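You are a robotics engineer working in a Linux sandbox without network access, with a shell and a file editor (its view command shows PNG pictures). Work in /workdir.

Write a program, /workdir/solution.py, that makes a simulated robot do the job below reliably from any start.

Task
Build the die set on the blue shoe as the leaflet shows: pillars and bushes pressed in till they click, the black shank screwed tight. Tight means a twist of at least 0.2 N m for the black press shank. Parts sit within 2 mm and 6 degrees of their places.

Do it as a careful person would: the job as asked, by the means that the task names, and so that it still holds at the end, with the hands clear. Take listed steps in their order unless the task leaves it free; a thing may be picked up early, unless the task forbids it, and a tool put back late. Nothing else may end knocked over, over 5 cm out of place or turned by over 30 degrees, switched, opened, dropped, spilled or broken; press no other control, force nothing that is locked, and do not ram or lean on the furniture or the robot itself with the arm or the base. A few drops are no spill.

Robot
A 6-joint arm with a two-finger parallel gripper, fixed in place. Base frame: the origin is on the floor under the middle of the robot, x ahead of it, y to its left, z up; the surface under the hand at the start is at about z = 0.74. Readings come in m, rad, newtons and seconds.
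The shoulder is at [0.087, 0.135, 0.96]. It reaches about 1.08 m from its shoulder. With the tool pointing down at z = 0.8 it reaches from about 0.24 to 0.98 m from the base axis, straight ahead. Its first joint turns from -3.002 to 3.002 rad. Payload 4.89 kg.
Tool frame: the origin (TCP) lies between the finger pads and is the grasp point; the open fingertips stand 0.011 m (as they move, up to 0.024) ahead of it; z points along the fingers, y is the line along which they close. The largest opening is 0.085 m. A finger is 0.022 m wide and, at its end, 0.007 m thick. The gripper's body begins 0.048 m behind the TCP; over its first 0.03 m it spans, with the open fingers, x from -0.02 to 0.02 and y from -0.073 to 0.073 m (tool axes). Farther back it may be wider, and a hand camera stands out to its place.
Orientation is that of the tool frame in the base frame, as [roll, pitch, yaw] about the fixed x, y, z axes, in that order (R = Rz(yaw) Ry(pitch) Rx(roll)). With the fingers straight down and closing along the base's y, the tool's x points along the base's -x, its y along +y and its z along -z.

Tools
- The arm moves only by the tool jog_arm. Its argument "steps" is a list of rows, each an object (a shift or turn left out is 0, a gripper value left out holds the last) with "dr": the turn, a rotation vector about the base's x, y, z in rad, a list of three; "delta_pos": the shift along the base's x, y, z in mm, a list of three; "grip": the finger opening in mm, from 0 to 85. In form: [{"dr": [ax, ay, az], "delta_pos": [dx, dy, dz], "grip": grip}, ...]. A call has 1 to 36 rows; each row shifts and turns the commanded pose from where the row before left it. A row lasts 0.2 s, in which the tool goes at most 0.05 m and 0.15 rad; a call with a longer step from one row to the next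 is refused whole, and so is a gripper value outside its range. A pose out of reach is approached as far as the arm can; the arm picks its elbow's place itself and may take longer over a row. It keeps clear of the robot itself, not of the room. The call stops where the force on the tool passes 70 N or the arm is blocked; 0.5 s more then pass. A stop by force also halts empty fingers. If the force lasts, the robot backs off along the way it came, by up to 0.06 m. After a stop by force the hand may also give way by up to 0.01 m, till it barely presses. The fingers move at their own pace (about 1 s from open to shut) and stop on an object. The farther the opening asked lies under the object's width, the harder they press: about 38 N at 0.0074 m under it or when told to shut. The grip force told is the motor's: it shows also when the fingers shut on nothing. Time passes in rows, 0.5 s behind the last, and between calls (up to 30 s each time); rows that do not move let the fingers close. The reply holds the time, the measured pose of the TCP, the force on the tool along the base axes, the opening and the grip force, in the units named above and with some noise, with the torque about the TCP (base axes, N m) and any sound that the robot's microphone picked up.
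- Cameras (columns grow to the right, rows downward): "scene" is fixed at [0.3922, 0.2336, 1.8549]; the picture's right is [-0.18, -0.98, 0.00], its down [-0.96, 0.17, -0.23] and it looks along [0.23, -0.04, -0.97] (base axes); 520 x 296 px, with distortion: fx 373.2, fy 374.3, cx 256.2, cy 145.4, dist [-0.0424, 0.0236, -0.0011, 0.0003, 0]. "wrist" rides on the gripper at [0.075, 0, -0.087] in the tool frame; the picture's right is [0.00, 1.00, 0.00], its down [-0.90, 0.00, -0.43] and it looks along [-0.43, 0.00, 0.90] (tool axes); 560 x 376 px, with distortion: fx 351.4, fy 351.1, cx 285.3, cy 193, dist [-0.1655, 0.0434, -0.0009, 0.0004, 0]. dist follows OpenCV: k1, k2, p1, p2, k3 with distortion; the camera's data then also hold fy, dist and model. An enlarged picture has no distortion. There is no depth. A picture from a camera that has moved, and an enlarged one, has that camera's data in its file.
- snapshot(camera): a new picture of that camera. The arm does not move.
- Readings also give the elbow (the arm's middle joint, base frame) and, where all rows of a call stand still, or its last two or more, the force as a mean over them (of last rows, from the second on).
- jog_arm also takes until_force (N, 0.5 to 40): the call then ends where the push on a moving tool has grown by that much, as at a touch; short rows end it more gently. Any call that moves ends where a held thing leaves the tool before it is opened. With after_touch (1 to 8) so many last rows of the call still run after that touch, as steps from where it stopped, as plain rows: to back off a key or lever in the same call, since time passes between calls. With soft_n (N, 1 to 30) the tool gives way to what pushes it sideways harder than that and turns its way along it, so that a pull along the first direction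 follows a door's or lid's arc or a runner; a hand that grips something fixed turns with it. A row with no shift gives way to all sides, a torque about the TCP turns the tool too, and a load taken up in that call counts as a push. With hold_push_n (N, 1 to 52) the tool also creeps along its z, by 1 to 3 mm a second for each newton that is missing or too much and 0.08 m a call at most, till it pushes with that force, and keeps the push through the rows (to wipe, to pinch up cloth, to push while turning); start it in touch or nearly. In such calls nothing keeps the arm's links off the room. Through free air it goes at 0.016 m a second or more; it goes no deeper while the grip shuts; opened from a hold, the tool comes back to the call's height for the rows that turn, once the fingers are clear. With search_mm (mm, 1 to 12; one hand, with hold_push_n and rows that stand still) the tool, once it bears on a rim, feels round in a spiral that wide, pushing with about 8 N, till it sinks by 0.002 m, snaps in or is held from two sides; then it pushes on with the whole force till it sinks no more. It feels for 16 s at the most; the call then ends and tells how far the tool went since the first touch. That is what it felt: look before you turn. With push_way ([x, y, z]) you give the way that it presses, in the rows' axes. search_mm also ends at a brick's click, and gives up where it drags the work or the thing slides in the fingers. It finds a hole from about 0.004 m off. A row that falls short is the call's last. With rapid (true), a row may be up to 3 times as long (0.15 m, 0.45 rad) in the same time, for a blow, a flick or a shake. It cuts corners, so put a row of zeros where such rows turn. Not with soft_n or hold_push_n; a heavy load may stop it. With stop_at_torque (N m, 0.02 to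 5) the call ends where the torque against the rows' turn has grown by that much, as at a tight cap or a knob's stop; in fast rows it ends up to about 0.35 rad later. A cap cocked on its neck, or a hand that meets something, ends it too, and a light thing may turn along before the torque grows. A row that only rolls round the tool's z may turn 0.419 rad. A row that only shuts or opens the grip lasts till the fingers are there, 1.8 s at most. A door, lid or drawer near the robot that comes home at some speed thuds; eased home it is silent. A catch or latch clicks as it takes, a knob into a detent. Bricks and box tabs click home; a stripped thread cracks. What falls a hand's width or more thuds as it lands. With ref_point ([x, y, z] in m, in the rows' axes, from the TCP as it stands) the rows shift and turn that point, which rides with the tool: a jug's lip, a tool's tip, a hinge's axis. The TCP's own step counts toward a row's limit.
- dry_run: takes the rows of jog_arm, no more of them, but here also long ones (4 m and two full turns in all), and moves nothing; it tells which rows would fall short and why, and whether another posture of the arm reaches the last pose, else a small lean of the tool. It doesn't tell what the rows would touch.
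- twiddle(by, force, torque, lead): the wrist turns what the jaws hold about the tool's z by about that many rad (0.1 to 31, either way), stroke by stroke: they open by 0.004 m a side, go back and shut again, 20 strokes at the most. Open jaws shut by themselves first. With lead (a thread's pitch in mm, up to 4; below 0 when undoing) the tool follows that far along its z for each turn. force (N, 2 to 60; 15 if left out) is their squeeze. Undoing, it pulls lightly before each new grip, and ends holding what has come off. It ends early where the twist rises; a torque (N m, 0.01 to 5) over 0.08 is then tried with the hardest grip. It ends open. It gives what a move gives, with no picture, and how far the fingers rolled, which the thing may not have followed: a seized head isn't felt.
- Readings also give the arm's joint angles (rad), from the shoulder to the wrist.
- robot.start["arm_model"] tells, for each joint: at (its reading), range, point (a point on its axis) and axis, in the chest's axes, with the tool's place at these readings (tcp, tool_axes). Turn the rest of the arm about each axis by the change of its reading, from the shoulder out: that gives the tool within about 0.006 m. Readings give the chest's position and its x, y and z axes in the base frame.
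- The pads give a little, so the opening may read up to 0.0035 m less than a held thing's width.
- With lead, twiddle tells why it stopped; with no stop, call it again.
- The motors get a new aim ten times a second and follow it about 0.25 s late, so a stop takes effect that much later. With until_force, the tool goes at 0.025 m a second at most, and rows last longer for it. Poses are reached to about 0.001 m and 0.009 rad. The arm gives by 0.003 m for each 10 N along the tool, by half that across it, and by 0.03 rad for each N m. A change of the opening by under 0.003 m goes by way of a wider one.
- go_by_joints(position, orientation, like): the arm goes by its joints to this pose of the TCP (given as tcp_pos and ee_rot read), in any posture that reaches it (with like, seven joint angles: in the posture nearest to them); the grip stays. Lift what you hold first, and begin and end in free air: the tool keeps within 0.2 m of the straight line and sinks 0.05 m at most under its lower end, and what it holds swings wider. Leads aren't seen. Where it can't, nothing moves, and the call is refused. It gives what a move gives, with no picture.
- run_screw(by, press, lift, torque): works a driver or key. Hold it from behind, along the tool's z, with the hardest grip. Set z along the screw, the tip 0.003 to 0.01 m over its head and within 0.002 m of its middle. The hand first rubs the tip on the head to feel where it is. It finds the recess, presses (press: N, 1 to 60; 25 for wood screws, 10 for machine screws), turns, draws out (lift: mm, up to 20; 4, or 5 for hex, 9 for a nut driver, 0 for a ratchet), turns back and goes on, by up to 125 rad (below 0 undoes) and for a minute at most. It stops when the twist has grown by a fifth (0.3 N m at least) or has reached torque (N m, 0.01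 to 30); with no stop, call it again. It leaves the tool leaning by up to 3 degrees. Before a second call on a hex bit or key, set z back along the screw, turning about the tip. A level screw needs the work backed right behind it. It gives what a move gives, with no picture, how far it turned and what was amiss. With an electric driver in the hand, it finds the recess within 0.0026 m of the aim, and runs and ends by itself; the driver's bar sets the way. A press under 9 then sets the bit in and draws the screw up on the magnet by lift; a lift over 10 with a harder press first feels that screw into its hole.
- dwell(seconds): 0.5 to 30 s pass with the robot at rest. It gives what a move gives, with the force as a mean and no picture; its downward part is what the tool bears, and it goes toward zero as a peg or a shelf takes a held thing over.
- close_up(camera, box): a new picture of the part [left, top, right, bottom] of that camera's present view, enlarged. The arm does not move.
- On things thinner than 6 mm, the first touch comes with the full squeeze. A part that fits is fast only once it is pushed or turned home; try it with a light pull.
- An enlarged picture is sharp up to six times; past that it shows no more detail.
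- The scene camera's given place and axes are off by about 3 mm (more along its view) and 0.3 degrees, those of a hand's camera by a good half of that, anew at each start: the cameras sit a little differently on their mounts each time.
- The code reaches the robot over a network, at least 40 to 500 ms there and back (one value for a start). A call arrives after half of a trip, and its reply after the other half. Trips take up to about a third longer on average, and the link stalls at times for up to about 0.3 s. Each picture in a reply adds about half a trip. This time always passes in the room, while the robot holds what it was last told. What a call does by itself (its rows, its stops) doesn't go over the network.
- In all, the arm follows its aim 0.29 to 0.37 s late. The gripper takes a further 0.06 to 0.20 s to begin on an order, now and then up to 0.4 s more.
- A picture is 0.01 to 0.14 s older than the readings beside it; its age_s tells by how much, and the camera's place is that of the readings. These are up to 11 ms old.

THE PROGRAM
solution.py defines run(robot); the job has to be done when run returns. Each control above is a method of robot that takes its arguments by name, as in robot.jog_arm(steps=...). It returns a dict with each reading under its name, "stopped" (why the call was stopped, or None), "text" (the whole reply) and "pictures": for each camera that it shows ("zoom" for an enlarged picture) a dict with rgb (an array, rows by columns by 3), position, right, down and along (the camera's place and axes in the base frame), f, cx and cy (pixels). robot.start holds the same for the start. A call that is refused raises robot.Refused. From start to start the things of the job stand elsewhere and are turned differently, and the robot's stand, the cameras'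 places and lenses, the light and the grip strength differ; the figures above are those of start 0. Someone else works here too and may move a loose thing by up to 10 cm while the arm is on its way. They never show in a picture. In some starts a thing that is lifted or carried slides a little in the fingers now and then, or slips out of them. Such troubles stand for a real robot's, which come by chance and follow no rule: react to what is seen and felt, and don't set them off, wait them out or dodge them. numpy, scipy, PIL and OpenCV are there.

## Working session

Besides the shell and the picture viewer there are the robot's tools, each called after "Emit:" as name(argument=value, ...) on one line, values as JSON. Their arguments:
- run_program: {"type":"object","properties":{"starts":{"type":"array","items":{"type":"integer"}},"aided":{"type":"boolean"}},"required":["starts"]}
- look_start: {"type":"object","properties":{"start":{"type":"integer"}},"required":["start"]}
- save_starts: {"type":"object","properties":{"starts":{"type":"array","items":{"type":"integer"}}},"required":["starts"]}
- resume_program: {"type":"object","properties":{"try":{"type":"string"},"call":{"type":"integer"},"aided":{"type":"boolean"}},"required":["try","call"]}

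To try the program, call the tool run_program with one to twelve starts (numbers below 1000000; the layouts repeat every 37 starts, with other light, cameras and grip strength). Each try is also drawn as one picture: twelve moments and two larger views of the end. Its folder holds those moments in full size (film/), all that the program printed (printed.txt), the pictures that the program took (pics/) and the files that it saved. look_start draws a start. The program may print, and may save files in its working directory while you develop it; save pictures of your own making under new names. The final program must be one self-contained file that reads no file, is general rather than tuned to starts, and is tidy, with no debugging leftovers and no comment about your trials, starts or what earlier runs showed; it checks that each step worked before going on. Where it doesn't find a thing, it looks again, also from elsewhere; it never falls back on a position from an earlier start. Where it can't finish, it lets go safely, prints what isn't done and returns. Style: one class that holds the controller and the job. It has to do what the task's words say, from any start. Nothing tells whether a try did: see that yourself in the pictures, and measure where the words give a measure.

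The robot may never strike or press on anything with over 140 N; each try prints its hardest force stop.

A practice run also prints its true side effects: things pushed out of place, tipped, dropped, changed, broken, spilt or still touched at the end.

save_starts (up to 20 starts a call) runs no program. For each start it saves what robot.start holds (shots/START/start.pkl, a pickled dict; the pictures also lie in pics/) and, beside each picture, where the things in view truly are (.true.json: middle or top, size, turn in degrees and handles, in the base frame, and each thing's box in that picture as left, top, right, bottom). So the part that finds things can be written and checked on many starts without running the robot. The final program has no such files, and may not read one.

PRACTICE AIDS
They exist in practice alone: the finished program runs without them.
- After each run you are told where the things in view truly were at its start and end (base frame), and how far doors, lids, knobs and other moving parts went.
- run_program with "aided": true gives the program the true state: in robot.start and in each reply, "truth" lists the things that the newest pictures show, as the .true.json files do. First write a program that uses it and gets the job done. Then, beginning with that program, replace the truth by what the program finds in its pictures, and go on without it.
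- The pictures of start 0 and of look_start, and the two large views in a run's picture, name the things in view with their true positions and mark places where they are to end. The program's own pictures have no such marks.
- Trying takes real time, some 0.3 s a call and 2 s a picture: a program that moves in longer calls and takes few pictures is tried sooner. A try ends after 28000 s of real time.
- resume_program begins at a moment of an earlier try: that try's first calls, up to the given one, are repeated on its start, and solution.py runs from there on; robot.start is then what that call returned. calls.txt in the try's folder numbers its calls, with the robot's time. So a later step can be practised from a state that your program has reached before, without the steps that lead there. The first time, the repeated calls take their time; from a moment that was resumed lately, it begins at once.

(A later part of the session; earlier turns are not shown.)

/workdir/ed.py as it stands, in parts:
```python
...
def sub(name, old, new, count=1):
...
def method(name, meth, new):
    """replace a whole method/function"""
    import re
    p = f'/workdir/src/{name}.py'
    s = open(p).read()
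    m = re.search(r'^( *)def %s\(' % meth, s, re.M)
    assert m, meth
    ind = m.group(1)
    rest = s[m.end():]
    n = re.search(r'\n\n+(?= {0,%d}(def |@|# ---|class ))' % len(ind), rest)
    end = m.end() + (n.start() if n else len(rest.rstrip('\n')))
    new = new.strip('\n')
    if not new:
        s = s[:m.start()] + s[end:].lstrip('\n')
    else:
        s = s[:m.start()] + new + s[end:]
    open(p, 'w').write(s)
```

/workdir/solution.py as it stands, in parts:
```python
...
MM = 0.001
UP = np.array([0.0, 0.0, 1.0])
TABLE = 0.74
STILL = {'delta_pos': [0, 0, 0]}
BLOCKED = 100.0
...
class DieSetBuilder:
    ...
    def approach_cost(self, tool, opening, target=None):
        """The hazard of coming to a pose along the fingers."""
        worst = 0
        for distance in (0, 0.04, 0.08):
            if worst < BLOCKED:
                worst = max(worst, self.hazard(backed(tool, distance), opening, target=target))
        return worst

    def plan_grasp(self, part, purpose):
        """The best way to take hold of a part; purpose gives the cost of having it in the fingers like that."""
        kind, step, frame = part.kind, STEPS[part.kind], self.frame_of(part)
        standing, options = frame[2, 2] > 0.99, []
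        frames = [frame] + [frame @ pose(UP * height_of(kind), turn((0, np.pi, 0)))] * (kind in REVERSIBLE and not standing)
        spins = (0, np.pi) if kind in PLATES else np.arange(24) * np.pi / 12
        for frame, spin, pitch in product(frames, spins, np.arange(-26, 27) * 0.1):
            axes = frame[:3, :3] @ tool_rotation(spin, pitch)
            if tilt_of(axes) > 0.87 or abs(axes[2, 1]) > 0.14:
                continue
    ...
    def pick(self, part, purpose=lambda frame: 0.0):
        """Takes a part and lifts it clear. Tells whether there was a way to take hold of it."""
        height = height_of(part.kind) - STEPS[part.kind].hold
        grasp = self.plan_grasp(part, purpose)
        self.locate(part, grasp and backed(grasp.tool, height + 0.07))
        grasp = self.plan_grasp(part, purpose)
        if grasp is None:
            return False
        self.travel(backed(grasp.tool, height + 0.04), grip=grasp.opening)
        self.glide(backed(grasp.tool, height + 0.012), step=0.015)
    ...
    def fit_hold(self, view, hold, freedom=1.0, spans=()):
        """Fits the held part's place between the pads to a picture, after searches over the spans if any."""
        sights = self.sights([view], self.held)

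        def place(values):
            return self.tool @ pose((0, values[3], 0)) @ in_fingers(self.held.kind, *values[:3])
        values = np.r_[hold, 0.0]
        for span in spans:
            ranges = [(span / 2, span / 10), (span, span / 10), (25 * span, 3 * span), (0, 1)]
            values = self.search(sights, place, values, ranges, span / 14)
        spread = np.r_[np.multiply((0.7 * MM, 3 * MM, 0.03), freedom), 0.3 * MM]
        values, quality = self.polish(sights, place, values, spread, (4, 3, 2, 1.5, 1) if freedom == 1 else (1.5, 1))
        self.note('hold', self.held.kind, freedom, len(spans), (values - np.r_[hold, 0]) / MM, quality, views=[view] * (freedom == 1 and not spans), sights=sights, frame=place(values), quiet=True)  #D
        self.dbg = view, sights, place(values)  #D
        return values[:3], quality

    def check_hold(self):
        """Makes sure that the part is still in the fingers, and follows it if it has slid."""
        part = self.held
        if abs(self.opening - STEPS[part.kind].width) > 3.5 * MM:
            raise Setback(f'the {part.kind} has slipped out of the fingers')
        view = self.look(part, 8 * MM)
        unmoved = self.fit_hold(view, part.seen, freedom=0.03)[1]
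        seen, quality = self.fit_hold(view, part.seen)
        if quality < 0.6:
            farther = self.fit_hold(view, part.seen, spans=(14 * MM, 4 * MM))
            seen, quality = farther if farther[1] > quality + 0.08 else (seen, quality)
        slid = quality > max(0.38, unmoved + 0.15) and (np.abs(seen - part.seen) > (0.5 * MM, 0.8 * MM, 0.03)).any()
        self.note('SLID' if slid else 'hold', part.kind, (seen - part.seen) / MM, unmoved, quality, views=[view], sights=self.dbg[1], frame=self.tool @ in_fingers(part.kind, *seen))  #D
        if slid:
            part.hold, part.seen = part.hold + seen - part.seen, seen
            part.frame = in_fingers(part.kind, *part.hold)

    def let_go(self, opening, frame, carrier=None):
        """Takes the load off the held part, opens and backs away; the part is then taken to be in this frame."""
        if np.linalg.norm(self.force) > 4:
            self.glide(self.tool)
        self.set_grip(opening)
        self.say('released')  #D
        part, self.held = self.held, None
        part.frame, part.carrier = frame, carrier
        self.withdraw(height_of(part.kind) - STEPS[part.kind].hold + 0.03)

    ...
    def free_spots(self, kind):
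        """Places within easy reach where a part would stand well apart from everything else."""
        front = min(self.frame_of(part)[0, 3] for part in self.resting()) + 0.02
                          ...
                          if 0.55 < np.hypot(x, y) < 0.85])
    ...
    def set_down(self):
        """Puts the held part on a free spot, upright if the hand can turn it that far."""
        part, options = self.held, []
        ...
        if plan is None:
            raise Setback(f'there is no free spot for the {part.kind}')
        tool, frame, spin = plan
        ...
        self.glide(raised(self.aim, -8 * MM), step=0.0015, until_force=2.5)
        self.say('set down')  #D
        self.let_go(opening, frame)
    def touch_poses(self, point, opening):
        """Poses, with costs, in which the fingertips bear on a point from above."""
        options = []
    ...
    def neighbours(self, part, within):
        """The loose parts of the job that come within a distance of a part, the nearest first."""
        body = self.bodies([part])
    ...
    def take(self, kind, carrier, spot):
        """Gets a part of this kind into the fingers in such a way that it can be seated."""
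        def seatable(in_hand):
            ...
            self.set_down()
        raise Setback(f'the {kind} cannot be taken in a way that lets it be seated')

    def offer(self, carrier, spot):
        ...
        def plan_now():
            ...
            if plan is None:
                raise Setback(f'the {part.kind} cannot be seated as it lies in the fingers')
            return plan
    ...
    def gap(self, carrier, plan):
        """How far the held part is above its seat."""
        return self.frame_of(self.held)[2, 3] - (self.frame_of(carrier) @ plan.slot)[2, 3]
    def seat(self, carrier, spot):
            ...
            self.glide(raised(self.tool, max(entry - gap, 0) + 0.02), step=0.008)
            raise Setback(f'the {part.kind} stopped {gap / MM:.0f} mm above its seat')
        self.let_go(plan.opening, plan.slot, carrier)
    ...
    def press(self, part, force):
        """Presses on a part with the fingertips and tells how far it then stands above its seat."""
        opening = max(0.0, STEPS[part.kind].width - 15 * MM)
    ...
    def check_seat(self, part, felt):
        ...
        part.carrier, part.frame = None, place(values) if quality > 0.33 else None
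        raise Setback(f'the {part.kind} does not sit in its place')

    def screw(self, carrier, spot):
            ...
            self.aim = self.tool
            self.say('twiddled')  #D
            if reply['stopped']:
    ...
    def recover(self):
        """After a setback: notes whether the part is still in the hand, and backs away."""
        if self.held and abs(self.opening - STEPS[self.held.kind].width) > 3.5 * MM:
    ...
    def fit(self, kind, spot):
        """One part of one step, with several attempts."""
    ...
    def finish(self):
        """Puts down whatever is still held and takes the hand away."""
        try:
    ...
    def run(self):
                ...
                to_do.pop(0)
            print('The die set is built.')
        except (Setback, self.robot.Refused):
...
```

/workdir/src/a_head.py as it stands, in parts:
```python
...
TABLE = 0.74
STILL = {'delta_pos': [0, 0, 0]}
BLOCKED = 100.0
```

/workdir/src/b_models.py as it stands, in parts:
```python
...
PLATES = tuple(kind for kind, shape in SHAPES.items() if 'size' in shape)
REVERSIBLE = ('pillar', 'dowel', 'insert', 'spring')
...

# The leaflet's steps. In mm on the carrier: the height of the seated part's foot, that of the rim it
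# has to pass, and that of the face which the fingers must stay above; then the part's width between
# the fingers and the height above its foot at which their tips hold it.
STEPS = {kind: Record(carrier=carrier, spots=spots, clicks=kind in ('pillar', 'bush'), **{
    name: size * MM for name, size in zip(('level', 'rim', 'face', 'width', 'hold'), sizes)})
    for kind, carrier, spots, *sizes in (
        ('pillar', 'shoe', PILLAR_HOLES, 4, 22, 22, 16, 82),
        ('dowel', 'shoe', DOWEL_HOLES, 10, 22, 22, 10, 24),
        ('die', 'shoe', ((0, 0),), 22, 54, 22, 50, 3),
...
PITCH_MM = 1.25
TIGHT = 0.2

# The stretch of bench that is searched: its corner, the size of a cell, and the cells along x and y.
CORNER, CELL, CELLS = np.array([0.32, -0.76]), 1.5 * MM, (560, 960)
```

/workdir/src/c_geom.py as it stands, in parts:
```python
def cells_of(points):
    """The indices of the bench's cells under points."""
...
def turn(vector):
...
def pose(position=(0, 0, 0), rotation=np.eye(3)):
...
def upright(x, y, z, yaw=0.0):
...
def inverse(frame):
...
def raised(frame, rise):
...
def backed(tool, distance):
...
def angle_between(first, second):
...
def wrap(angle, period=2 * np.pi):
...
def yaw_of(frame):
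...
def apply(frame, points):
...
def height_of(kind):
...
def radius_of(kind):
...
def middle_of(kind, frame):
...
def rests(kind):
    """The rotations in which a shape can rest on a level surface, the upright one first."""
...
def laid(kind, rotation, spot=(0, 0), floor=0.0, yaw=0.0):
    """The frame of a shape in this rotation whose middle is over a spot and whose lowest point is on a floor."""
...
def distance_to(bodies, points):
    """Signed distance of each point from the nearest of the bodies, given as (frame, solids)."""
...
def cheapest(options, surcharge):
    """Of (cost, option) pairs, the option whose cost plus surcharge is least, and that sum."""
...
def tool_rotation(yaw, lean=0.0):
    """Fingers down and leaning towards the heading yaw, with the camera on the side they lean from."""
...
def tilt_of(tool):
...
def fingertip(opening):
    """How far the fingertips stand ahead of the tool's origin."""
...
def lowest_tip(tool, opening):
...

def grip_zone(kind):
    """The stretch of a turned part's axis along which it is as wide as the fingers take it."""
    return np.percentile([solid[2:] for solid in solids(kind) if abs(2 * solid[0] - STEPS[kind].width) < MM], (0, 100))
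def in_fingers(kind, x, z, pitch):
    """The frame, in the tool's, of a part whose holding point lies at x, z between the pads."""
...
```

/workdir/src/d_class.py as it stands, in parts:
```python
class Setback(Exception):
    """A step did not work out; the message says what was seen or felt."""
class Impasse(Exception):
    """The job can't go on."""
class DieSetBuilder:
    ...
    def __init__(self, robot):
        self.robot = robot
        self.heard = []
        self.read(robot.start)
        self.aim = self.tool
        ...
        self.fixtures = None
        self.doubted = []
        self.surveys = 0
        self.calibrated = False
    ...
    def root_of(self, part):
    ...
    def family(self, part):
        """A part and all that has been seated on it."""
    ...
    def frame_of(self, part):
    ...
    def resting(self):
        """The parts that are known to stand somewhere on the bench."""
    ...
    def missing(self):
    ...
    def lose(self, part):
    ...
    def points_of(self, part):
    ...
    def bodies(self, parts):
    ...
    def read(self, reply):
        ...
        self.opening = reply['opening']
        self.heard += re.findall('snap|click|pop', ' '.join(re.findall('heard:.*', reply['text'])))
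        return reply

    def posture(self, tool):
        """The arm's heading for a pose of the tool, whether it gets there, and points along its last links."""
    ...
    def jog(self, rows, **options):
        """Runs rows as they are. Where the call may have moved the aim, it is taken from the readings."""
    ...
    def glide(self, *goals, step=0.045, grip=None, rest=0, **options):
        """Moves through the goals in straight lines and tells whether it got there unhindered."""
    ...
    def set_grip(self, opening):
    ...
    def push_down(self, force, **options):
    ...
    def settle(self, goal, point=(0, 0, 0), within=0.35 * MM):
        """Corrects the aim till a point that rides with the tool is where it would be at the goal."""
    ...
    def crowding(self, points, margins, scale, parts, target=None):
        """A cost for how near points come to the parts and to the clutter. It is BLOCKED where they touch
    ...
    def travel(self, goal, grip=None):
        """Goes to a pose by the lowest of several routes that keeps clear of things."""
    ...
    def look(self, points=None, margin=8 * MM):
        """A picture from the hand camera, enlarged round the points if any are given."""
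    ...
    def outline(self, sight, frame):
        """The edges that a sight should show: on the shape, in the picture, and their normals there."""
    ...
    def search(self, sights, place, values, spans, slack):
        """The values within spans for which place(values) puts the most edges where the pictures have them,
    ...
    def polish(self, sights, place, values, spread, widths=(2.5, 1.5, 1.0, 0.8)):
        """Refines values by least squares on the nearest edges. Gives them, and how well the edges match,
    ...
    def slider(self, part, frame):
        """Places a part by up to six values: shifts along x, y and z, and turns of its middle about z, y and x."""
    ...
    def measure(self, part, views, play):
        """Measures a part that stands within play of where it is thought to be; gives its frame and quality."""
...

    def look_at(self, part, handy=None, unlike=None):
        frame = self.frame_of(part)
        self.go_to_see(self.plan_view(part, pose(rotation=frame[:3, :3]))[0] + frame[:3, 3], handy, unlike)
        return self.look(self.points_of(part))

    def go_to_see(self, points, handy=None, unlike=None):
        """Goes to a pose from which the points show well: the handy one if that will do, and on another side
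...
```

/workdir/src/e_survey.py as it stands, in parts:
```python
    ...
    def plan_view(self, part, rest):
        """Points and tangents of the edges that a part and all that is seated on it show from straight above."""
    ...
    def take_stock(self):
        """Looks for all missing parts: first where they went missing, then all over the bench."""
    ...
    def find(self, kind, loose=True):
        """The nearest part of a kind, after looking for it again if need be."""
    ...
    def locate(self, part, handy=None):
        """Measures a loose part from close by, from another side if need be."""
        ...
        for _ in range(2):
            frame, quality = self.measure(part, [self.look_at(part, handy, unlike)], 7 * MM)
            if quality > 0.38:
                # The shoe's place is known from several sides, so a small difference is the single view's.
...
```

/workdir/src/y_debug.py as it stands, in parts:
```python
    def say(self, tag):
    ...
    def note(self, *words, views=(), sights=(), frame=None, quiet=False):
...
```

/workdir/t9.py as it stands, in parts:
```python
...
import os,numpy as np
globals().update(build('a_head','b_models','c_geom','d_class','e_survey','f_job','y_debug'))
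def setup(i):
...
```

```bash
cd /workdir && cat > src/f_job.py <<'E'

    # ---------------------------------------------------------------- handling

    def approach_cost(self, tool, opening, target=None):
        """The hazard of coming to a pose along the fingers."""
        worst = 0
        for distance in (0, 0.04, 0.08):
            if worst < BLOCKED:
                worst = max(worst, self.hazard(backed(tool, distance), opening, target=target))
        return worst

    def plan_grasp(self, part, purpose):
        """The best way to take hold of a part; purpose gives the cost of having it in the fingers like that."""
        kind, step, frame = part.kind, STEPS[part.kind], self.frame_of(part)
        standing, options = kind in PLATES or frame[2, 2] > 0.99, []
        frames = [frame] + [frame @ pose(UP * height_of(kind), turn((0, np.pi, 0)))] * (kind in REVERSIBLE and not standing)
        for frame, spin in product(frames, (0, np.pi) if kind in PLATES else np.arange(24) * np.pi / 12):
            based = frame @ upright(0, 0, 0, spin)
            for pitch in np.arange(-26, 27) * 0.1 if abs(based[2, 1]) < (0.5 if kind in PLATES else 0.14) else ():
                axes = based[:3, :3] @ tool_rotation(0, pitch)
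                if tilt_of(axes) > 0.87:
                    continue
                cost = 3 * (pitch ** 2 + tilt_of(axes) ** 2) + 0.04 * angle_between(axes, self.aim)
                for more, hold in holds(kind, pitch, None if standing else axes[2, ::2]):
                    tool = based @ inverse(in_fingers(kind, *hold))
                    if lowest_tip(tool, step.width) > TABLE + 1.5 * MM:
                        options += [(cost + more + 0.1 * (14 - play),
                                     Record(tool=tool, hold=hold, frame=based, opening=step.width + play * MM))
                                    for play in (14, 8, 5)]
        costs = {}

        def surcharge(grasp):
            cost = self.approach_cost(grasp.tool, grasp.opening, part)
            if cost >= BLOCKED or not self.posture(raised(grasp.tool, 0.03)).reached:
                return BLOCKED
            key = tuple(grasp.hold.round(4))
            if key not in costs:
                costs[key] = purpose(in_fingers(kind, *grasp.hold))
            return cost + costs[key] + sum(np.linalg.norm(tool[:3, 3] - grasp.tool[:3, 3]) < 6 * MM
                                           and angle_between(tool, grasp.tool) < 0.4 for tool in self.fumbled)
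        grasp, cost = cheapest(options, surcharge)
        self.note('grasp', kind, cost, grasp and grasp.hold / MM, grasp and grasp.opening / MM, quiet=cost < 0.5)  #D
        return grasp

    def pick(self, part, purpose=lambda frame: 0.0):
        """Takes a part and lifts it clear. Tells whether there was a way to take hold of it."""
        kind, step = part.kind, STEPS[part.kind]
        height = height_of(kind) - step.hold
        grasp = self.plan_grasp(part, purpose)
        self.locate(part, grasp and backed(grasp.tool, height + 0.07))
        grasp = self.plan_grasp(part, purpose)
        if grasp is None:
            return False
        self.travel(backed(grasp.tool, height + 0.04), grip=grasp.opening)
        self.glide(backed(grasp.tool, height + 0.012), step=0.015)
        part.frame = grasp.frame
        self.expect(part)
        self.fumbled.append(grasp.tool)
        if self.glide(grasp.tool, step=0.005, until_force=10):
            self.settle(grasp.tool, within=0.7 * MM)
            self.set_grip(0)
        self.say('gripped')  #D
        if abs(self.opening - step.width) > 3.5 * MM or self.grip_force < 10:
            self.set_grip(grasp.opening)
            raise Setback(f'the fingers did not close on the {kind}')
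        self.fumbled.pop()
        view = self.look(self.points_of(part), 4 * MM)
        frame, measured = self.measure(part, [view], 2 * MM)
        local = inverse(self.tool) @ (frame if measured > 0.48 else grasp.frame)
        x, _, z = apply(local, UP * step.hold)
        part.hold = np.array([x, z, np.arctan2(-local[0, 2], -local[2, 2])])
        self.held, part.frame, part.misses = part, in_fingers(kind, *part.hold), 0
        part.seen, quality = self.fit_hold(view, part.hold)
        self.note('ref', (part.seen - part.hold) / MM, measured, quality, 'hold', part.hold / MM)  #D
        if quality > measured + 0.2:
            part.hold, part.frame = part.seen, in_fingers(kind, *part.seen)
        self.lift_clear()
        self.check_hold()
        return True

    def lift_clear(self):
        """Lifts the held part straight up till it is free of whatever it stood in or round."""
        rise = next((rise for rise in np.arange(0.024, 0.12, 0.008)
                     if self.hazard(raised(self.aim, rise), self.opening, loaded=True) < BLOCKED), 0.024)
        self.glide(raised(self.aim, rise + 0.008), step=0.008)

    def fit_hold(self, view, hold, freedom=1.0, spans=()):
        """Fits the held part's place between the pads to a picture, after searches over the spans if any."""
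        sights = self.sights([view], self.held)

        def place(values):
            return self.tool @ pose((0, values[3], 0)) @ in_fingers(self.held.kind, *values[:3])
        values = np.r_[hold, 0.0]
        for span in spans:
            ranges = [(span / 2, span / 10), (span, span / 10), (25 * span, 3 * span), (0, 1)]
            values = self.search(sights, place, values, ranges, span / 14)[0]
        spread = np.r_[np.multiply((0.7 * MM, 3 * MM, 0.03), freedom), 0.3 * MM]
        values, quality = self.polish(sights, place, values, spread, (4, 3, 2, 1.5, 1) if freedom == 1 else (1.5, 1))
        return values[:3], quality

    def check_grip(self):
        part = self.held
        if part and abs(self.opening - STEPS[part.kind].width) > 3.5 * MM:
            self.lose(part)
            raise Setback(f'the {part.kind} has slipped out of the fingers')

    def check_hold(self):
        """Makes sure that the part is still in the fingers, and follows it if it has slid."""
        self.check_grip()
        part = self.held
        view = self.look(self.points_of(part))
        unmoved = self.fit_hold(view, part.seen, freedom=0.03)[1]
        seen, quality = self.fit_hold(view, part.seen)
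        if quality < 0.6:
            farther = self.fit_hold(view, part.seen, spans=(14 * MM, 4 * MM))
            seen, quality = farther if farther[1] > quality + 0.08 else (seen, quality)
        slid = quality > max(0.38, unmoved + 0.15) and (np.abs(seen - part.seen) > (0.5 * MM, 0.8 * MM, 0.03)).any()
        self.note('SLID' if slid else 'hold', part.kind, (seen - part.seen) / MM, unmoved, quality, views=[view], sights=self.sights([view], part), frame=self.tool @ in_fingers(part.kind, *seen), quiet=not slid and unmoved > 0.45)  #D
        if slid:
            part.hold, part.seen = part.hold + seen - part.seen, seen
            part.frame = in_fingers(part.kind, *part.hold)

    def let_go(self, opening, frame, carrier=None):
        """Takes the load off the held part, opens and backs away; the part is then taken to be in this frame."""
        if np.linalg.norm(self.force) > 4:
            self.glide(self.tool)
        self.set_grip(opening)
        part, self.held = self.held, None
        part.frame, part.carrier = frame, carrier
        self.withdraw(height_of(part.kind) - STEPS[part.kind].hold + 0.03)

    def withdraw(self, distance):
        self.glide(backed(self.aim, 0.01), backed(self.aim, distance), step=0.02)

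    def free_spots(self, kind):
        """Places within easy reach where a part would stand well apart from everything else."""
        spots = np.array([(x, y, TABLE + 5 * MM) for x, y in product(np.arange(self.front, 0.85, 0.02), np.arange(-0.5, 0.5, 0.02))
                          if 0.55 < np.hypot(x, y) < 0.85])
        gaps = cv2.distanceTransform((self.clutter == 0).astype(np.uint8), cv2.DIST_L2, 5) * CELL
        gaps = np.minimum(gaps[cells_of(spots)], distance_to(self.bodies(self.resting()), spots)) - radius_of(kind)
        costs = 30 * np.maximum(0.07 - gaps, 0) + np.linalg.norm(spots - self.tool[:3, 3], axis=1)
        return [(costs[k], spots[k]) for k in np.argsort(costs)[:12] if gaps[k] > 5 * MM]

    def set_down(self):
        """Puts the held part on a free spot, upright if the hand can turn it that far."""
        part, options = self.held, []
        opening = STEPS[part.kind].width + 14 * MM
        for (cost, spot), rest, spin, yaw in product(self.free_spots(part.kind), rests(part.kind), (0, np.pi),
                                                     np.arange(12) * np.pi / 6):
            frame = laid(part.kind, rest, spot, TABLE, yaw) @ upright(0, 0, 0, spin)
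            tool = frame @ inverse(part.frame)
            if tilt_of(tool) < 1.12:
                options.append((cost + 6 * (1 - rest[2, 2]) + 0.05 * angle_between(tool, self.aim), frame))

        def setting(frame):
            tool = frame @ inverse(part.frame)
            return raised(tool, max(0.0, TABLE + MM - lowest_tip(tool, self.opening)))
        frame = cheapest(options, lambda frame: max(self.approach_cost(setting(frame), opening),
                                                    self.hazard(raised(setting(frame), 0.03), opening)))[0]
        if frame is None:
            raise Setback(f'there is no free spot for the {part.kind}')
        self.travel(raised(setting(frame), 0.02))
        self.check_hold()
        near = raised(setting(frame), 4 * MM)
        self.glide(near, step=0.008)
        self.settle(near, part.frame[:3, 3], within=MM)
        self.glide(raised(self.aim, -12 * MM), step=0.001, until_force=2.5)
        self.check_grip()
        self.say('set down')  #D
        self.let_go(opening, frame)

    def touch_poses(self, point, opening):
        """Poses, with costs, in which the fingertips bear on a point from above."""
        options = []
        for yaw, lean in product(np.arange(12) * np.pi / 6, (0, 0.2, 0.4, 0.55, 0.7)):
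            rotation = tool_rotation(yaw, lean)
            tool = pose(point - rotation @ (11 * MM * (lean > 0), 0, fingertip(opening)), rotation)
            options.append((6 * lean ** 2 + 0.04 * angle_between(tool, self.aim), tool))
        return options

    def touch(self, tool, opening, force, proud=0.0):
        """Comes down with the fingertips on something that may stand this proud of a pose, and presses on it."""
        self.travel(raised(tool, proud + 0.025), grip=opening)
        self.glide(raised(tool, proud + 0.012), step=0.01)
        self.settle(raised(tool, proud + 0.012), within=0.7 * MM)
        self.glide(raised(self.aim, -proud - 0.016), step=0.004, until_force=4)
        for _ in range(4):
            self.push_down(force)
            if self.force[2] > force / 2:
                break

    def drag(self, part):
        """Slides a part that can't be gripped where it lies to a nearer and freer place, with a fingertip on it."""
        middle, points, options = middle_of(part.kind, part.frame), self.points_of(part) + 3 * MM * UP, []
        opening, force = (20 * MM, 14) if part.kind in PLATES else (0.0, 5)
        others = [other for other in self.resting() if self.root_of(other) is not part]
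        line = middle + np.outer(np.arange(0, 0.06, 0.2 * MM), UP)
        crown = line[distance_to(self.bodies([part]), line) < 0][-1]
        least = min(distance_to(self.bodies(others), points).min(), 8 * MM) - MM
        for heading, distance in product(np.arange(16) * np.pi / 8, (0.04, 0.08, 0.12, 0.16)):
            way = np.array([np.cos(heading), np.sin(heading), 0])
            end = middle + distance * way
            swept = np.vstack([points + step * way for step in np.arange(0, distance + MM, 0.01)])
            if distance_to(self.bodies(others), swept).min() > least and np.hypot(*end[:2]) < 0.95 and end[0] > self.front:
                cost = (40 * max(0.0, np.hypot(*end[:2]) - 0.9) + 4 * distance + self.crowding(swept, np.zeros(len(swept)), 1, [])
                        + 3 * self.crowding(points + distance * way, np.zeros(len(points)), 0.02, others))
                options += [(cost + more, (tool, distance * way)) for more, tool in self.touch_poses(crown + opening / 2 * way, opening)]

        def hazard(plan):
            tool, shift = plan
            return max(self.hazard(pose(share * shift + rise * UP) @ tool, opening, target=part)
                       for share, rise in ((0, 0.025), (0, 3 * MM), (0.5, 0), (1, 0)))
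        plan = cheapest(options, hazard)[0]
        if plan is None:
            raise Setback(f'the {part.kind} can neither be gripped nor slid')
        self.touch(plan[0], opening, force)
        self.say('touch')  #D
        count = int(np.linalg.norm(plan[1]) / (6 * MM))
        self.jog([{'delta_pos': (plan[1] / count / MM).tolist()}] * count, hold_push_n=force, push_way=[0, 0, -1])
        self.say('dragged')  #D
        part.frame = pose(plan[1]) @ part.frame
        self.glide(raised(self.tool, 0.04), step=0.02)
        self.lose(part)
        self.take_stock()

    def move_aside(self, part):
        if self.pick(part):
            self.set_down()
        else:
            self.drag(part)

    def neighbours(self, part, within):
        """The loose parts of the job that come within a distance of a part, the nearest first."""
        body = self.bodies([part])
        gaps = [(distance_to(body, self.points_of(other)).min(), other) for other in self.resting()
                if other.carrier is None and other.kind in STEPS and other is not self.root_of(part)]
        return [other for gap, other in sorted(gaps, key=lambda pair: pair[0]) if gap < within]

    def lying_on(self, part):
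        """The loose parts that rest on a plate, or on what is seated on it."""
        return [other for member in self.family(part) if part.kind in PLATES for other in self.neighbours(member, 3 * MM)
                if self.points_of(other)[:, 2].max() > part.frame[2, 3] + height_of(part.kind)
                and (other.kind not in PLATES or other.frame[2, 3] > part.frame[2, 3] + 2 * MM)]

    def make_room(self, part):
        """Deals with a part that the fingers can't get at: takes its nearest neighbour away, or slides it."""
        near = [other for other in self.neighbours(part, 0.03) if other.kind not in PLATES or part.kind not in PLATES]
        if near and np.hypot(*part.frame[:2, 3]) < 0.95 and self.pick(near[0]):
            self.set_down()
        else:
            self.drag(part)

    # ---------------------------------------------------------------- the job

    def plan_seat(self, kind, carrier, spot, in_hand):
        """How to seat a part that lies like this in the hand; None if it can't be seated so."""
        step, base, options = STEPS[kind], self.frame_of(carrier), []
        if kind == 'shank' and (in_hand[2, 2] > -0.997 or abs(in_hand[0, 3]) > 3 * MM):
            return None
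        for spin, play in product((0, np.pi) if kind in PLATES else np.arange(24) * np.pi / 12, (14, 8)):
            slot = upright(*np.multiply(spot, MM), step.level, spin)
            tool = base @ slot @ inverse(in_hand)
            short = max(0.0, base[2, 3] + step.face + MM - lowest_tip(tool, step.width))
            if (tilt_of(tool) < 0.92 and short < step.entry - 3.5 * MM
                    and self.posture(raised(tool, step.entry + 0.025)).reached):
                twist = abs(wrap(yaw_of(tool) - np.pi - self.posture(tool).heading))
                options.append((0.1 * (14 - play) + 30 * short + (twist if kind == 'shank' else 0.04 * angle_between(tool, self.aim)),
                                Record(slot=slot, short=short, tool=raised(tool, short), opening=step.width + play * MM)))
        return cheapest(options, lambda plan: max(self.approach_cost(plan.tool, plan.opening),
                                                  self.hazard(raised(plan.tool, 0.03), plan.opening)))[0]

    def take(self, kind, carrier, spot):
        """Gets a part of this kind into the fingers in such a way that it can be seated."""
        def seatable(in_hand):
            return self.plan_seat(kind, carrier, spot, in_hand) is not None
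        for _ in range(8):
            if self.held and self.held.kind == kind and self.held.misses < 2 and seatable(self.held.frame):
                return
            if self.held:
                self.set_down()
            part = self.find(kind)
            hindrances = self.lying_on(self.root_of(carrier)) + self.lying_on(part)
            if any(other is part for other in hindrances) and all(other is part for other in hindrances):
                hindrances = []
            if hindrances:
                self.move_aside(hindrances[0])
            elif not self.pick(part, lambda in_hand: 0 if seatable(in_hand) else 4):
                self.make_room(part)
        raise Setback(f'the {kind} cannot be taken in a way that lets it be seated')

    def offer(self, carrier, spot):
        """Brings the held part to just above its place. Gives the plan for seating it."""
        part, step = self.held, STEPS[self.held.kind]

        def plan_now():
            plan = self.plan_seat(part.kind, carrier, spot, part.frame)
            if plan is None:
                raise Setback(f'the {part.kind} cannot be seated as it lies in the fingers')
            return plan

        def above(rise):
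            return raised(self.frame_of(carrier) @ plan.slot @ inverse(part.frame), step.entry + rise)
        plan = plan_now()
        self.locate(self.root_of(carrier), above(0.025))
        plan = plan_now()
        self.travel(above(0.02))
        in_hand = part.frame
        self.check_hold()
        if part.frame is not in_hand:
            plan = plan_now()
            self.travel(above(0.02))
        self.expect(self.root_of(carrier))
        self.glide(above(3 * MM), step=0.008)
        self.settle(above(3 * MM), part.frame[:3, 3])
        self.note('slot', part.kind, (self.frame_of(carrier) @ plan.slot)[:3, 3] / MM, 'short', plan.short / MM)  #D
        self.say('above')  #D
        return plan

    def gap(self, carrier, plan):
        """How far the held part is above its seat."""
        self.check_grip()
        return self.frame_of(self.held)[2, 3] - (self.frame_of(carrier) @ plan.slot)[2, 3]

    def ease_in(self, carrier, plan, gap):
        """Lowers the held part to a gap in steps so short that it barely presses, giving way to what it meets."""
        self.jog([STILL] * 4)
        free = np.r_[self.force, self.moment[2]]
        for _ in range(45):
            if self.gap(carrier, plan) < gap:
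                break
            *aside, push, twist = np.r_[self.force, self.moment[2]] - free
            shift = np.r_[np.clip(np.multiply(aside, 0.25), -0.4, 0.4) * (np.hypot(*aside) > 0.5),
                          np.interp(push, (0.7, 2.5, 5), (-0.6, -0.1, 0.3))] * MM
            yaw = np.clip(0.04 * twist, -0.005, 0.005) * (abs(twist) > 0.06)
            self.note('  ease', self.frame_of(self.held)[:3, 3] / MM, np.r_[aside, push], twist, self.pops, quiet=abs(push) < 0.7 and np.hypot(*aside) < 0.5)  #D
            self.glide(pose(self.aim[:3, 3] + shift, turn(UP * yaw) @ self.aim[:3, :3]), rest=4)

    def sink(self, carrier, plan, allowed, force):
        """Lowers the held part into its place and pushes it on, feeling for the hole if it bears on a rim."""
        part, searches = self.held, 0
        for _ in range(5):
            self.glide(raised(self.aim, plan.short - self.gap(carrier, plan) - 3 * MM), step=0.004, until_force=force / 2)
            self.push_down(force)
            self.say('pushed')  #D
            if self.gap(carrier, plan) > allowed and self.force[2] > force / 3:
                self.push_down(force + 3, search_mm=3)
                self.say('searched')  #D
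                searches += 1
            if self.gap(carrier, plan) <= allowed or searches and self.force[2] > force / 3:
                break
        self.check_hold()
        gap = self.gap(carrier, plan)
        if gap > allowed:
            part.misses += 1
            raise Setback(f'the {part.kind} stopped {gap / MM:.0f} mm above its seat')
        return gap

    def seat(self, carrier, spot):
        """Puts the held part in its place."""
        part, step, clicks = self.held, STEPS[self.held.kind], self.clicks
        plan = self.offer(carrier, spot)
        if len(self.family(part)) > 1:
            self.ease_in(carrier, plan, step.entry - 6 * MM)
        gap = self.sink(carrier, plan, min(plan.short + 5 * MM, step.entry - 3 * MM), 14)
        self.let_go(plan.opening, plan.slot, carrier)
        self.press_home(part, gap, step.clicks and self.clicks == clicks)

    def press_home(self, part, gap, till_click):
        """Presses a part down by a gap, or till it clicks, and checks it. If it won't sit, it counts as loose again."""
        clicks = self.clicks
        for force in (18, 45):
            if gap > 1.5 * MM or till_click and self.clicks == clicks:
                gap = self.press(part, force, max(gap, 0.0))
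        seen = self.see_gap(part, max(gap, 0.0) + 0.01)
        if seen is None or gap < -4 * MM:
            self.lose(part)
        elif seen > 3.5 * MM or gap > 1.8 * MM:
            part.frame, part.carrier = raised(self.frame_of(part), seen), None
        if part.carrier is None:
            raise Setback(f'the {part.kind} does not sit in its place')

    def press(self, part, force, proud):
        """Presses on a part with the fingertips and tells how far it then stands above its seat."""
        opening = max(0.0, STEPS[part.kind].width - 10 * MM)
        top = apply(self.frame_of(part), UP * height_of(part.kind))
        tool = cheapest(self.touch_poses(top, opening), lambda tool: self.approach_cost(raised(tool, 4 * MM), opening))[0]
        if tool is None:
            return proud
        self.touch(tool, opening, force, proud)
        gap = self.tool[2, 3] - tool[2, 3]
        self.say('pressed %.1f' % (gap / MM))  #D
        self.glide(raised(self.tool, 0.06), step=0.02)
        return gap

    def see_gap(self, part, most, handy=None):
        """Looks how far a part stands above the place where it is taken to be; None if it isn't seen there."""
        frame, points, unlike = self.frame_of(part), self.points_of(part), None
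        for _ in range(2):
            self.go_to_see(self.top_edges(part), backed(self.aim, 0.03) if handy is None else handy, unlike)
            sights = self.sights([self.look(np.vstack([points, points + most * UP]))], part)
            place, fits = self.slider(part, frame), []
            for rise in np.arange(3 * MM, most + 3 * MM, 8 * MM):
                values = self.search(sights, place, rise * UP, [(0, 1), (0, 1), (4 * MM, 0.4 * MM)], 0.4 * MM)[0]
                fits.append(self.polish(sights, place, np.r_[values, 0, 0, 0], (0.3 * MM, 0.3 * MM, 2 * MM, 0.005, 0.003, 0.003)))
            values, quality = max(fits, key=lambda fit: fit[1])
            self.note('seated', part.kind, values / MM, quality, views=[sights[0].view], sights=sights, frame=place(values))  #D
            if quality > 0.38:
                return values[2]
            unlike = self.aim
        return None

    def twiddle(self, way, **options):
        """Turns the gripped shank in (way 1) or out (way -1) till the hand stops by itself, and tells why it did."""
        for _ in range(4):
            reply = self.read(self.robot.twiddle(by=31 * way, force=25, lead=PITCH_MM * way, **options))
            self.aim = self.tool
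            self.say('twiddled')  #D
            if reply['stopped']:
                break
        return reply['stopped'] or ''

    def screw(self, carrier, spot):
        """Sets the held shank into its hole and turns it in till it is tight. If it binds early, takes it out again."""
        part, in_hand, plan = self.held, self.held.frame, self.offer(carrier, spot)
        self.sink(carrier, plan, STEPS[part.kind].entry - 2 * MM, 8)
        tight = 'torque asked' in self.twiddle(1, torque=1.75 * TIGHT)
        self.held, part.frame, part.carrier, grip = None, plan.slot, carrier, self.aim
        self.try_twist()  #D
        self.withdraw(0.06)
        gap = self.see_gap(part, 8 * MM)
        if tight and gap is not None and gap < 2.2 * MM:
            return
        if gap is None:
            self.lose(part)
        else:
            self.travel(backed(grip, 0.05), grip=plan.opening)
            self.glide(grip, step=0.005, until_force=10)
            self.twiddle(-1)
            self.held, part.frame, part.carrier, part.misses = part, in_hand, None, 2
        raise Setback('the shank did not come tight on its seat')

    def open_places(self):
        """The kinds and spots of the parts that aren't seated yet, in the leaflet's order."""
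        taken = [(part.kind, tuple(np.round(part.frame[:2, 3] / MM))) for part in self.parts if part.carrier]
        return [(kind, spot) for kind, step in STEPS.items() for spot in step.spots if (kind, spot) not in taken]

    def claim_stray(self, part):
        """Looks whether a part that went missing over one of its places has fallen into it."""
        kind, step = part.kind, STEPS[part.kind]
        carriers = [other for other in self.resting() if other.kind == step.carrier]
        for carrier, spot in product(carriers, [spot for other, spot in self.open_places() if other == kind]):
            slot = upright(*np.multiply(spot, MM), step.level)
            if np.linalg.norm((self.frame_of(carrier) @ slot)[:2, 3] - part.last[:2]) < 0.015:
                part.frame, part.carrier = slot, carrier
                gap = self.see_gap(part, step.entry)
                if gap is None:
                    part.frame, part.carrier = None, None
                elif kind == 'shank' or self.open_places()[:1] and list(STEPS).index(self.open_places()[0][0]) < list(STEPS).index(kind):
                    part.frame, part.carrier = raised(self.frame_of(part), gap), None
                else:
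                    self.press_home(part, gap + 2 * MM, step.clicks)
                return

    def mend(self):
        """Finds what has gone missing, and presses the clicking parts home again if one was heard to pop loose."""
        for part in self.missing():
            if part.last is not None and part.kind in STEPS and self.held is None:
                self.claim_stray(part)
        if any(part.last is not None for part in self.missing()):
            self.take_stock()
        if self.pops and self.held is None:
            for part in reversed(self.resting()):
                if part.carrier and STEPS[part.kind].clicks:
                    self.locate(self.root_of(part))
                    self.press_home(part, 3 * MM, False)
            self.pops = 0

    def recover(self):
        """After a setback: notes whether the part is still in the hand, and backs away."""
        with suppress(Setback):
            self.check_grip()
        self.aim = self.tool
        if self.held:
            self.lift_clear()
        elif self.tool[2, 3] < TABLE + 0.18:
            self.withdraw(0.05)

    def build(self):
        """Works through the open places, and tries again after each setback."""
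        self.take_stock()
        self.front = min([0.6] + [self.frame_of(part)[0, 3] + 0.02 for part in self.resting()])
        setbacks = Counter()
        while self.open_places() or self.pops:
            try:
                self.mend()
                for kind, spot in self.open_places()[:1]:
                    carrier = self.find(STEPS[kind].carrier, loose=False)
                    self.sabotage(kind)  #D
                    self.take(kind, carrier, spot)
                    if (kind, spot) in self.open_places()[:1]:
                        (self.screw if kind == 'shank' else self.seat)(carrier, spot)
            except (Setback, self.robot.Refused) as setback:
                print(f'Setback: {setback}.')
                self.note('SETBACK', setback)  #D
                self.recover()
                setbacks[len(self.open_places())] += 1
                if max(setbacks.values()) > 10:
                    raise Impasse('too many setbacks') from setback

    def finish(self):
        """Puts down whatever is still held and takes the hand away."""
        try:
            if self.held:
                self.set_down()
            self.travel(self.home)
        except (Setback, self.robot.Refused) as setback:
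            print(f'While clearing away: {setback}.')
            self.recover()

    def run(self):
        try:
            self.build()
            print('The die set is built.')
        except (Impasse, Setback, self.robot.Refused) as reason:
            print(f'Stopped: {reason}. Not done:', ', '.join(kind for kind, _ in self.open_places()))
        self.finish()
E
python3 - <<'E'
from ed import *
sub('a_head', "import re\n", "import re\nfrom collections import Counter\n")
sub('b_models', "name: size * MM for name, size in zip(('level', 'rim', 'face', 'width', 'hold'), sizes)})", "name: size * MM for name, size in zip(('level', 'entry', 'face', 'width', 'hold'), sizes)})")
s=open('src/b_models.py').read()
import re
def fix(m):
    level, rim = float(m.group(2)), float(m.group(3))
    return f"{m.group(1)}{m.group(2)}, {rim-level:g},"
s=re.sub(r"(        \('\w+', '\w+', (?:\w+|\(\(0, 0\),\)), )(-?[\d.]+), ([\d.]+),", fix, s)
s=s.replace("""# The leaflet's steps. In mm on the carrier: the height of the seated part's foot, that of the rim it
# has to pass, and that of the face which the fingers must stay above; then the part's width between
# the fingers and the height above its foot at which their tips hold it.""","""# The leaflet's steps. In mm: the height of the seated part's foot on its carrier, how far it travels
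# from the rim to there, the height of the face that the fingers must stay above, the part's width
# between the fingers, and the height above its foot at which their tips hold it.""")
open('src/b_models.py','w').write(s)
sub('d_class', "        self.heard = []\n", "        self.clicks = self.pops = 0\n")
sub('d_class', "        self.heard += re.findall('snap|click|pop', ' '.join(re.findall('heard:.*', reply['text'])))\n",
 "        self.moment, self.grip_force = np.array(reply['moment']), reply['grip_force']\n        heard = ' '.join(re.findall('heard:.*', reply['text']))\n        self.clicks += 'snap' in heard or 'click' in heard\n        self.pops += 'pop' in heard\n")
sub('d_class', "        self.doubted = []\n", "        self.front = 0.6\n        self.doubted = []\n        self.fumbled = []\n")
sub('d_class', '''    def look_at(self, part, handy=None, unlike=None):
        frame = self.frame_of(part)
        self.go_to_see(self.plan_view(part, pose(rotation=frame[:3, :3]))[0] + frame[:3, 3], handy, unlike)
        return self.look(self.points_of(part))
''', '''    def top_edges(self, part):
        frame = self.frame_of(part)
        return self.plan_view(part, pose(rotation=frame[:3, :3]))[0] + frame[:3, 3]
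''')
sub('e_survey', '''            frame, quality = self.measure(part, [self.look_at(part, handy, unlike)], 7 * MM)
''', '''            self.go_to_see(self.top_edges(part), handy, unlike)
            frame, quality = self.measure(part, [self.look(self.points_of(part))], 7 * MM)
''')
open('src/e_survey.py','a').write('''
    def expect(self, part):
        """A last look before the hand closes in: a part that shows well enough has to be where it was measured."""
        view, frame = self.look(self.points_of(part)), self.frame_of(part)
        sights = self.sights([view], part)
        quality = self.polish(sights, self.slider(part, frame), np.zeros(4), (MM, MM, MM, 0.01), (6, 4, 3, 2, 1.5, 1))[1]
        shown = sum(len(self.outline(sight, frame @ sight.offset).local) for sight in sights)
        self.note('expect', part.kind, quality, shown, views=[view], sights=sights, frame=frame, quiet=quality > 0.45)  #D
        if shown > 60 and quality < 0.22:
            raise Setback(f'the {part.kind} has been moved')
''')
open('src/c_geom.py','a').write('''

def holds(kind, pitch, up=None):
    """Ways, with costs, to have a part between the pads at a pitch. For a part that doesn't stand, up is the
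    vertical in the tool's x and z. A leaning fingertip takes the part near its lower corner, which has to stay high.
    """
    step, axis = STEPS[kind], -np.array([np.sin(pitch), np.cos(pitch)])
    corner = np.array([np.clip(-15 * (axis if up is None else up)[0], -7, 7) * MM, fingertip(step.width)])
    if kind in PLATES:
        sunk = corner - axis * (11 * MM - abs(corner[0])) * abs(axis[0])
        found = [(0.05 * abs(shift), sunk + shift * MM * axis[::-1] * (-1, 1)) for shift in (0, -12, 12, -24, 24)]
    elif up is None:
        found = [(0.25 * abs(x), corner + (x * MM, 0)) for x in (0, -5, 5) if abs(corner[0] + x * MM) < 8 * MM]
    else:
        found = [(0.2 * (10 - depth) + 3 * abs(share - 0.5),
                  corner + depth * MM * up + (step.hold - np.interp(share, (0, 1), grip_zone(kind))) * axis)
                 for depth, share in product((10, 7, 4.5, 3, 1.5, 0.5), (0.5, 0.25, 0.75))]
    return [(cost, np.r_[place, pitch]) for cost, place in found]
''')
sub('c_geom', "def grip_zone(kind):", "@cache\ndef grip_zone(kind):")
open('src/y_debug.py','a').write('''
    def sabotage(self, kind):
        pass

    def try_twist(self):
        self.set_grip(0)
        for k in range(6):
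            self.read(self.robot.jog_arm(steps=[{'dr': [0, 0, -0.008]}] + [STILL] * 2))
            self.note('twist', np.degrees(yaw_of(self.tool)), self.reply['moment'], self.force, self.reply['text'].count('heard'))
            if abs(self.moment[2]) > 0.25:
                break
        self.aim = self.tool
        self.set_grip(0.039)
''')
E
sed -n 32,52p src/b_models.py; ./mk
```

```text
# The leaflet's steps. In mm: the height of the seated part's foot on its carrier, how far it travels
# from the rim to there, the height of the face that the fingers must stay above, the part's width
# between the fingers, and the height above its foot at which their tips hold it.
STEPS = {kind: Record(carrier=carrier, spots=spots, clicks=kind in ('pillar', 'bush'), **{
    name: size * MM for name, size in zip(('level', 'entry', 'face', 'width', 'hold'), sizes)})
    for kind, carrier, spots, *sizes in (
        ('pillar', 'shoe', PILLAR_HOLES, 4, 18, 22, 16, 82),
        ('dowel', 'shoe', DOWEL_HOLES, 10, 12, 22, 10, 24),
        ('die', 'shoe', ((0, 0),), 22, 32, 22, 50, 3),
        ('insert', 'shoe', PUNCH_HOLES, 22, 14, 36, 16, 5.5),
        ('stripper', 'shoe', ((0, 0),), 36, 18, 22, 50, 3),
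        ('spring', 'shoe', PILLAR_HOLES, 22, 94, 22, 32, 28),
        ('bush', 'top', PILLAR_HOLES, 1.8, 16.2, 18, 29, 16),
        ('top', 'shoe', ((0, 0),), 72, 44, 22, 50, 3),
        ('punch', 'top', PUNCH_HOLES, -32, 50, 18, 13, 38),
        ('shank', 'top', ((0, 0),), 8.5, 9.5, 18, 25, 26))}
PITCH_MM = 1.25
TIGHT = 0.2

# The stretch of bench that is searched: its corner, the size of a cell, and the cells along x and y.
CORNER, CELL, CELLS = np.array([0.32, -0.76]), 1.5 * MM, (560, 960)
1755 solution.py
```

```bash
cd /workdir && cat t9.py | head -60; cat off.py | head -60; grep -n "close_up\|snapshot" runs/010_start6/calls.txt | tail -48 | head -24 | tr '\n' ' '
```

```text
# offline: identify on recorded surveys, then plan grasps
from off import *
import os,numpy as np
globals().update(build('a_head','b_models','c_geom','d_class','e_survey','f_job','y_debug'))
def setup(i):
    d=f'/workdir/runs/007_start{i}/'; D=json.load(open(d+'data.json'))
    os.chdir('/workdir'); b=DieSetBuilder(Fake(i)); b.opening=0.085
    b.mount_error=np.load(f'v/mount{i}.npy') if os.path.exists(f'v/mount{i}.npy') else np.zeros(6)
    views=[]
    for f,T in zip(sorted(glob.glob(d+'pics/*wrist.png'))[1:15],D['tools'][:14]):
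        b.tool=np.array(T); views.append(b.view_of(load(f)))
    b.tour=lambda:views; b.calibrated=True; b.surveys=i
    os.chdir('/workdir/v')
    return b,D['truth']
if __name__=='__main__':
  for i in map(int,sys.argv[1:]):
    b,truth=setup(i); t0=time.time(); b.note('=====',i); b.survey(); print(i,'survey %.0f s'%(time.time()-t0),'missing',[p.kind for p in b.parts if p.frame is None])
    for p in b.resting():
        c=apply(p.frame,UP*height_of(p.kind)/2)
        e=min([np.linalg.norm(c-t['centre']) for t in truth if NAMES.get(t['name'])==p.kind]+[1])
        if e>0.003: print('  off',p.kind,c.round(3),'%.3f'%e)
    b.aim=b.home; out=[]
    for p in b.resting():
        if p.kind in STEPS:
            t0=time.time(); g=b.plan_grasp(p,lambda f:0)
            if g is None or abs(g.hold[2])>0.05 or time.time()-t0>1: out.append(f"{p.kind} {None if g is None else round(g.hold[2],1)} {time.time()-t0:.1f}s")
    print('  ',out)
import json,glob,pickle,sys,time
from dev import load
from mos import mos
def build(*names):
    src=''.join(open(f'/workdir/src/{n}.py').read() for n in names)
    g={}; exec(compile(src,'sol','exec'),g); return g
class Fake:
    def __init__(s,i): s.start=pickle.load(open(f'/workdir/shots/{i%37}/start.pkl','rb'))
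NAMES={'blue die shoe': 'shoe', 'steel dowel': 'dowel', 'black die plate': 'die', 'brass stripper plate': 'stripper', 'aluminium top shoe': 'top', 'round die insert': 'insert', 'green die spring': 'spring', 'headed punch': 'punch', 'guide pillar': 'pillar', 'bronze guide bush': 'bush','black press shank':'shank','short beech block':'block','drilled beech block':'rack'}
474:474 695.1 s snapshot 476:476 697.5 s snapshot 478:478 699.9 s snapshot 480:480 702.5 s snapshot 482:482 704.5 s snapshot 484:484 707.1 s snapshot 486:486 709.5 s snapshot 488:488 711.9 s snapshot 490:490 714.1 s snapshot 492:492 724.0 s close_up 494:494 726.4 s close_up 497:497 733.3 s snapshot 499:499 735.9 s snapshot 501:501 738.1 s snapshot 503:503 740.4 s snapshot 505:505 742.5 s snapshot 507:507 744.8 s snapshot 509:509 747.0 s snapshot 511:511 749.2 s snapshot 513:513 751.5 s snapshot 515:515 753.9 s snapshot 517:517 756.1 s snapshot 519:519 758.8 s snapshot 521:521 761.0 s snapshot 
```

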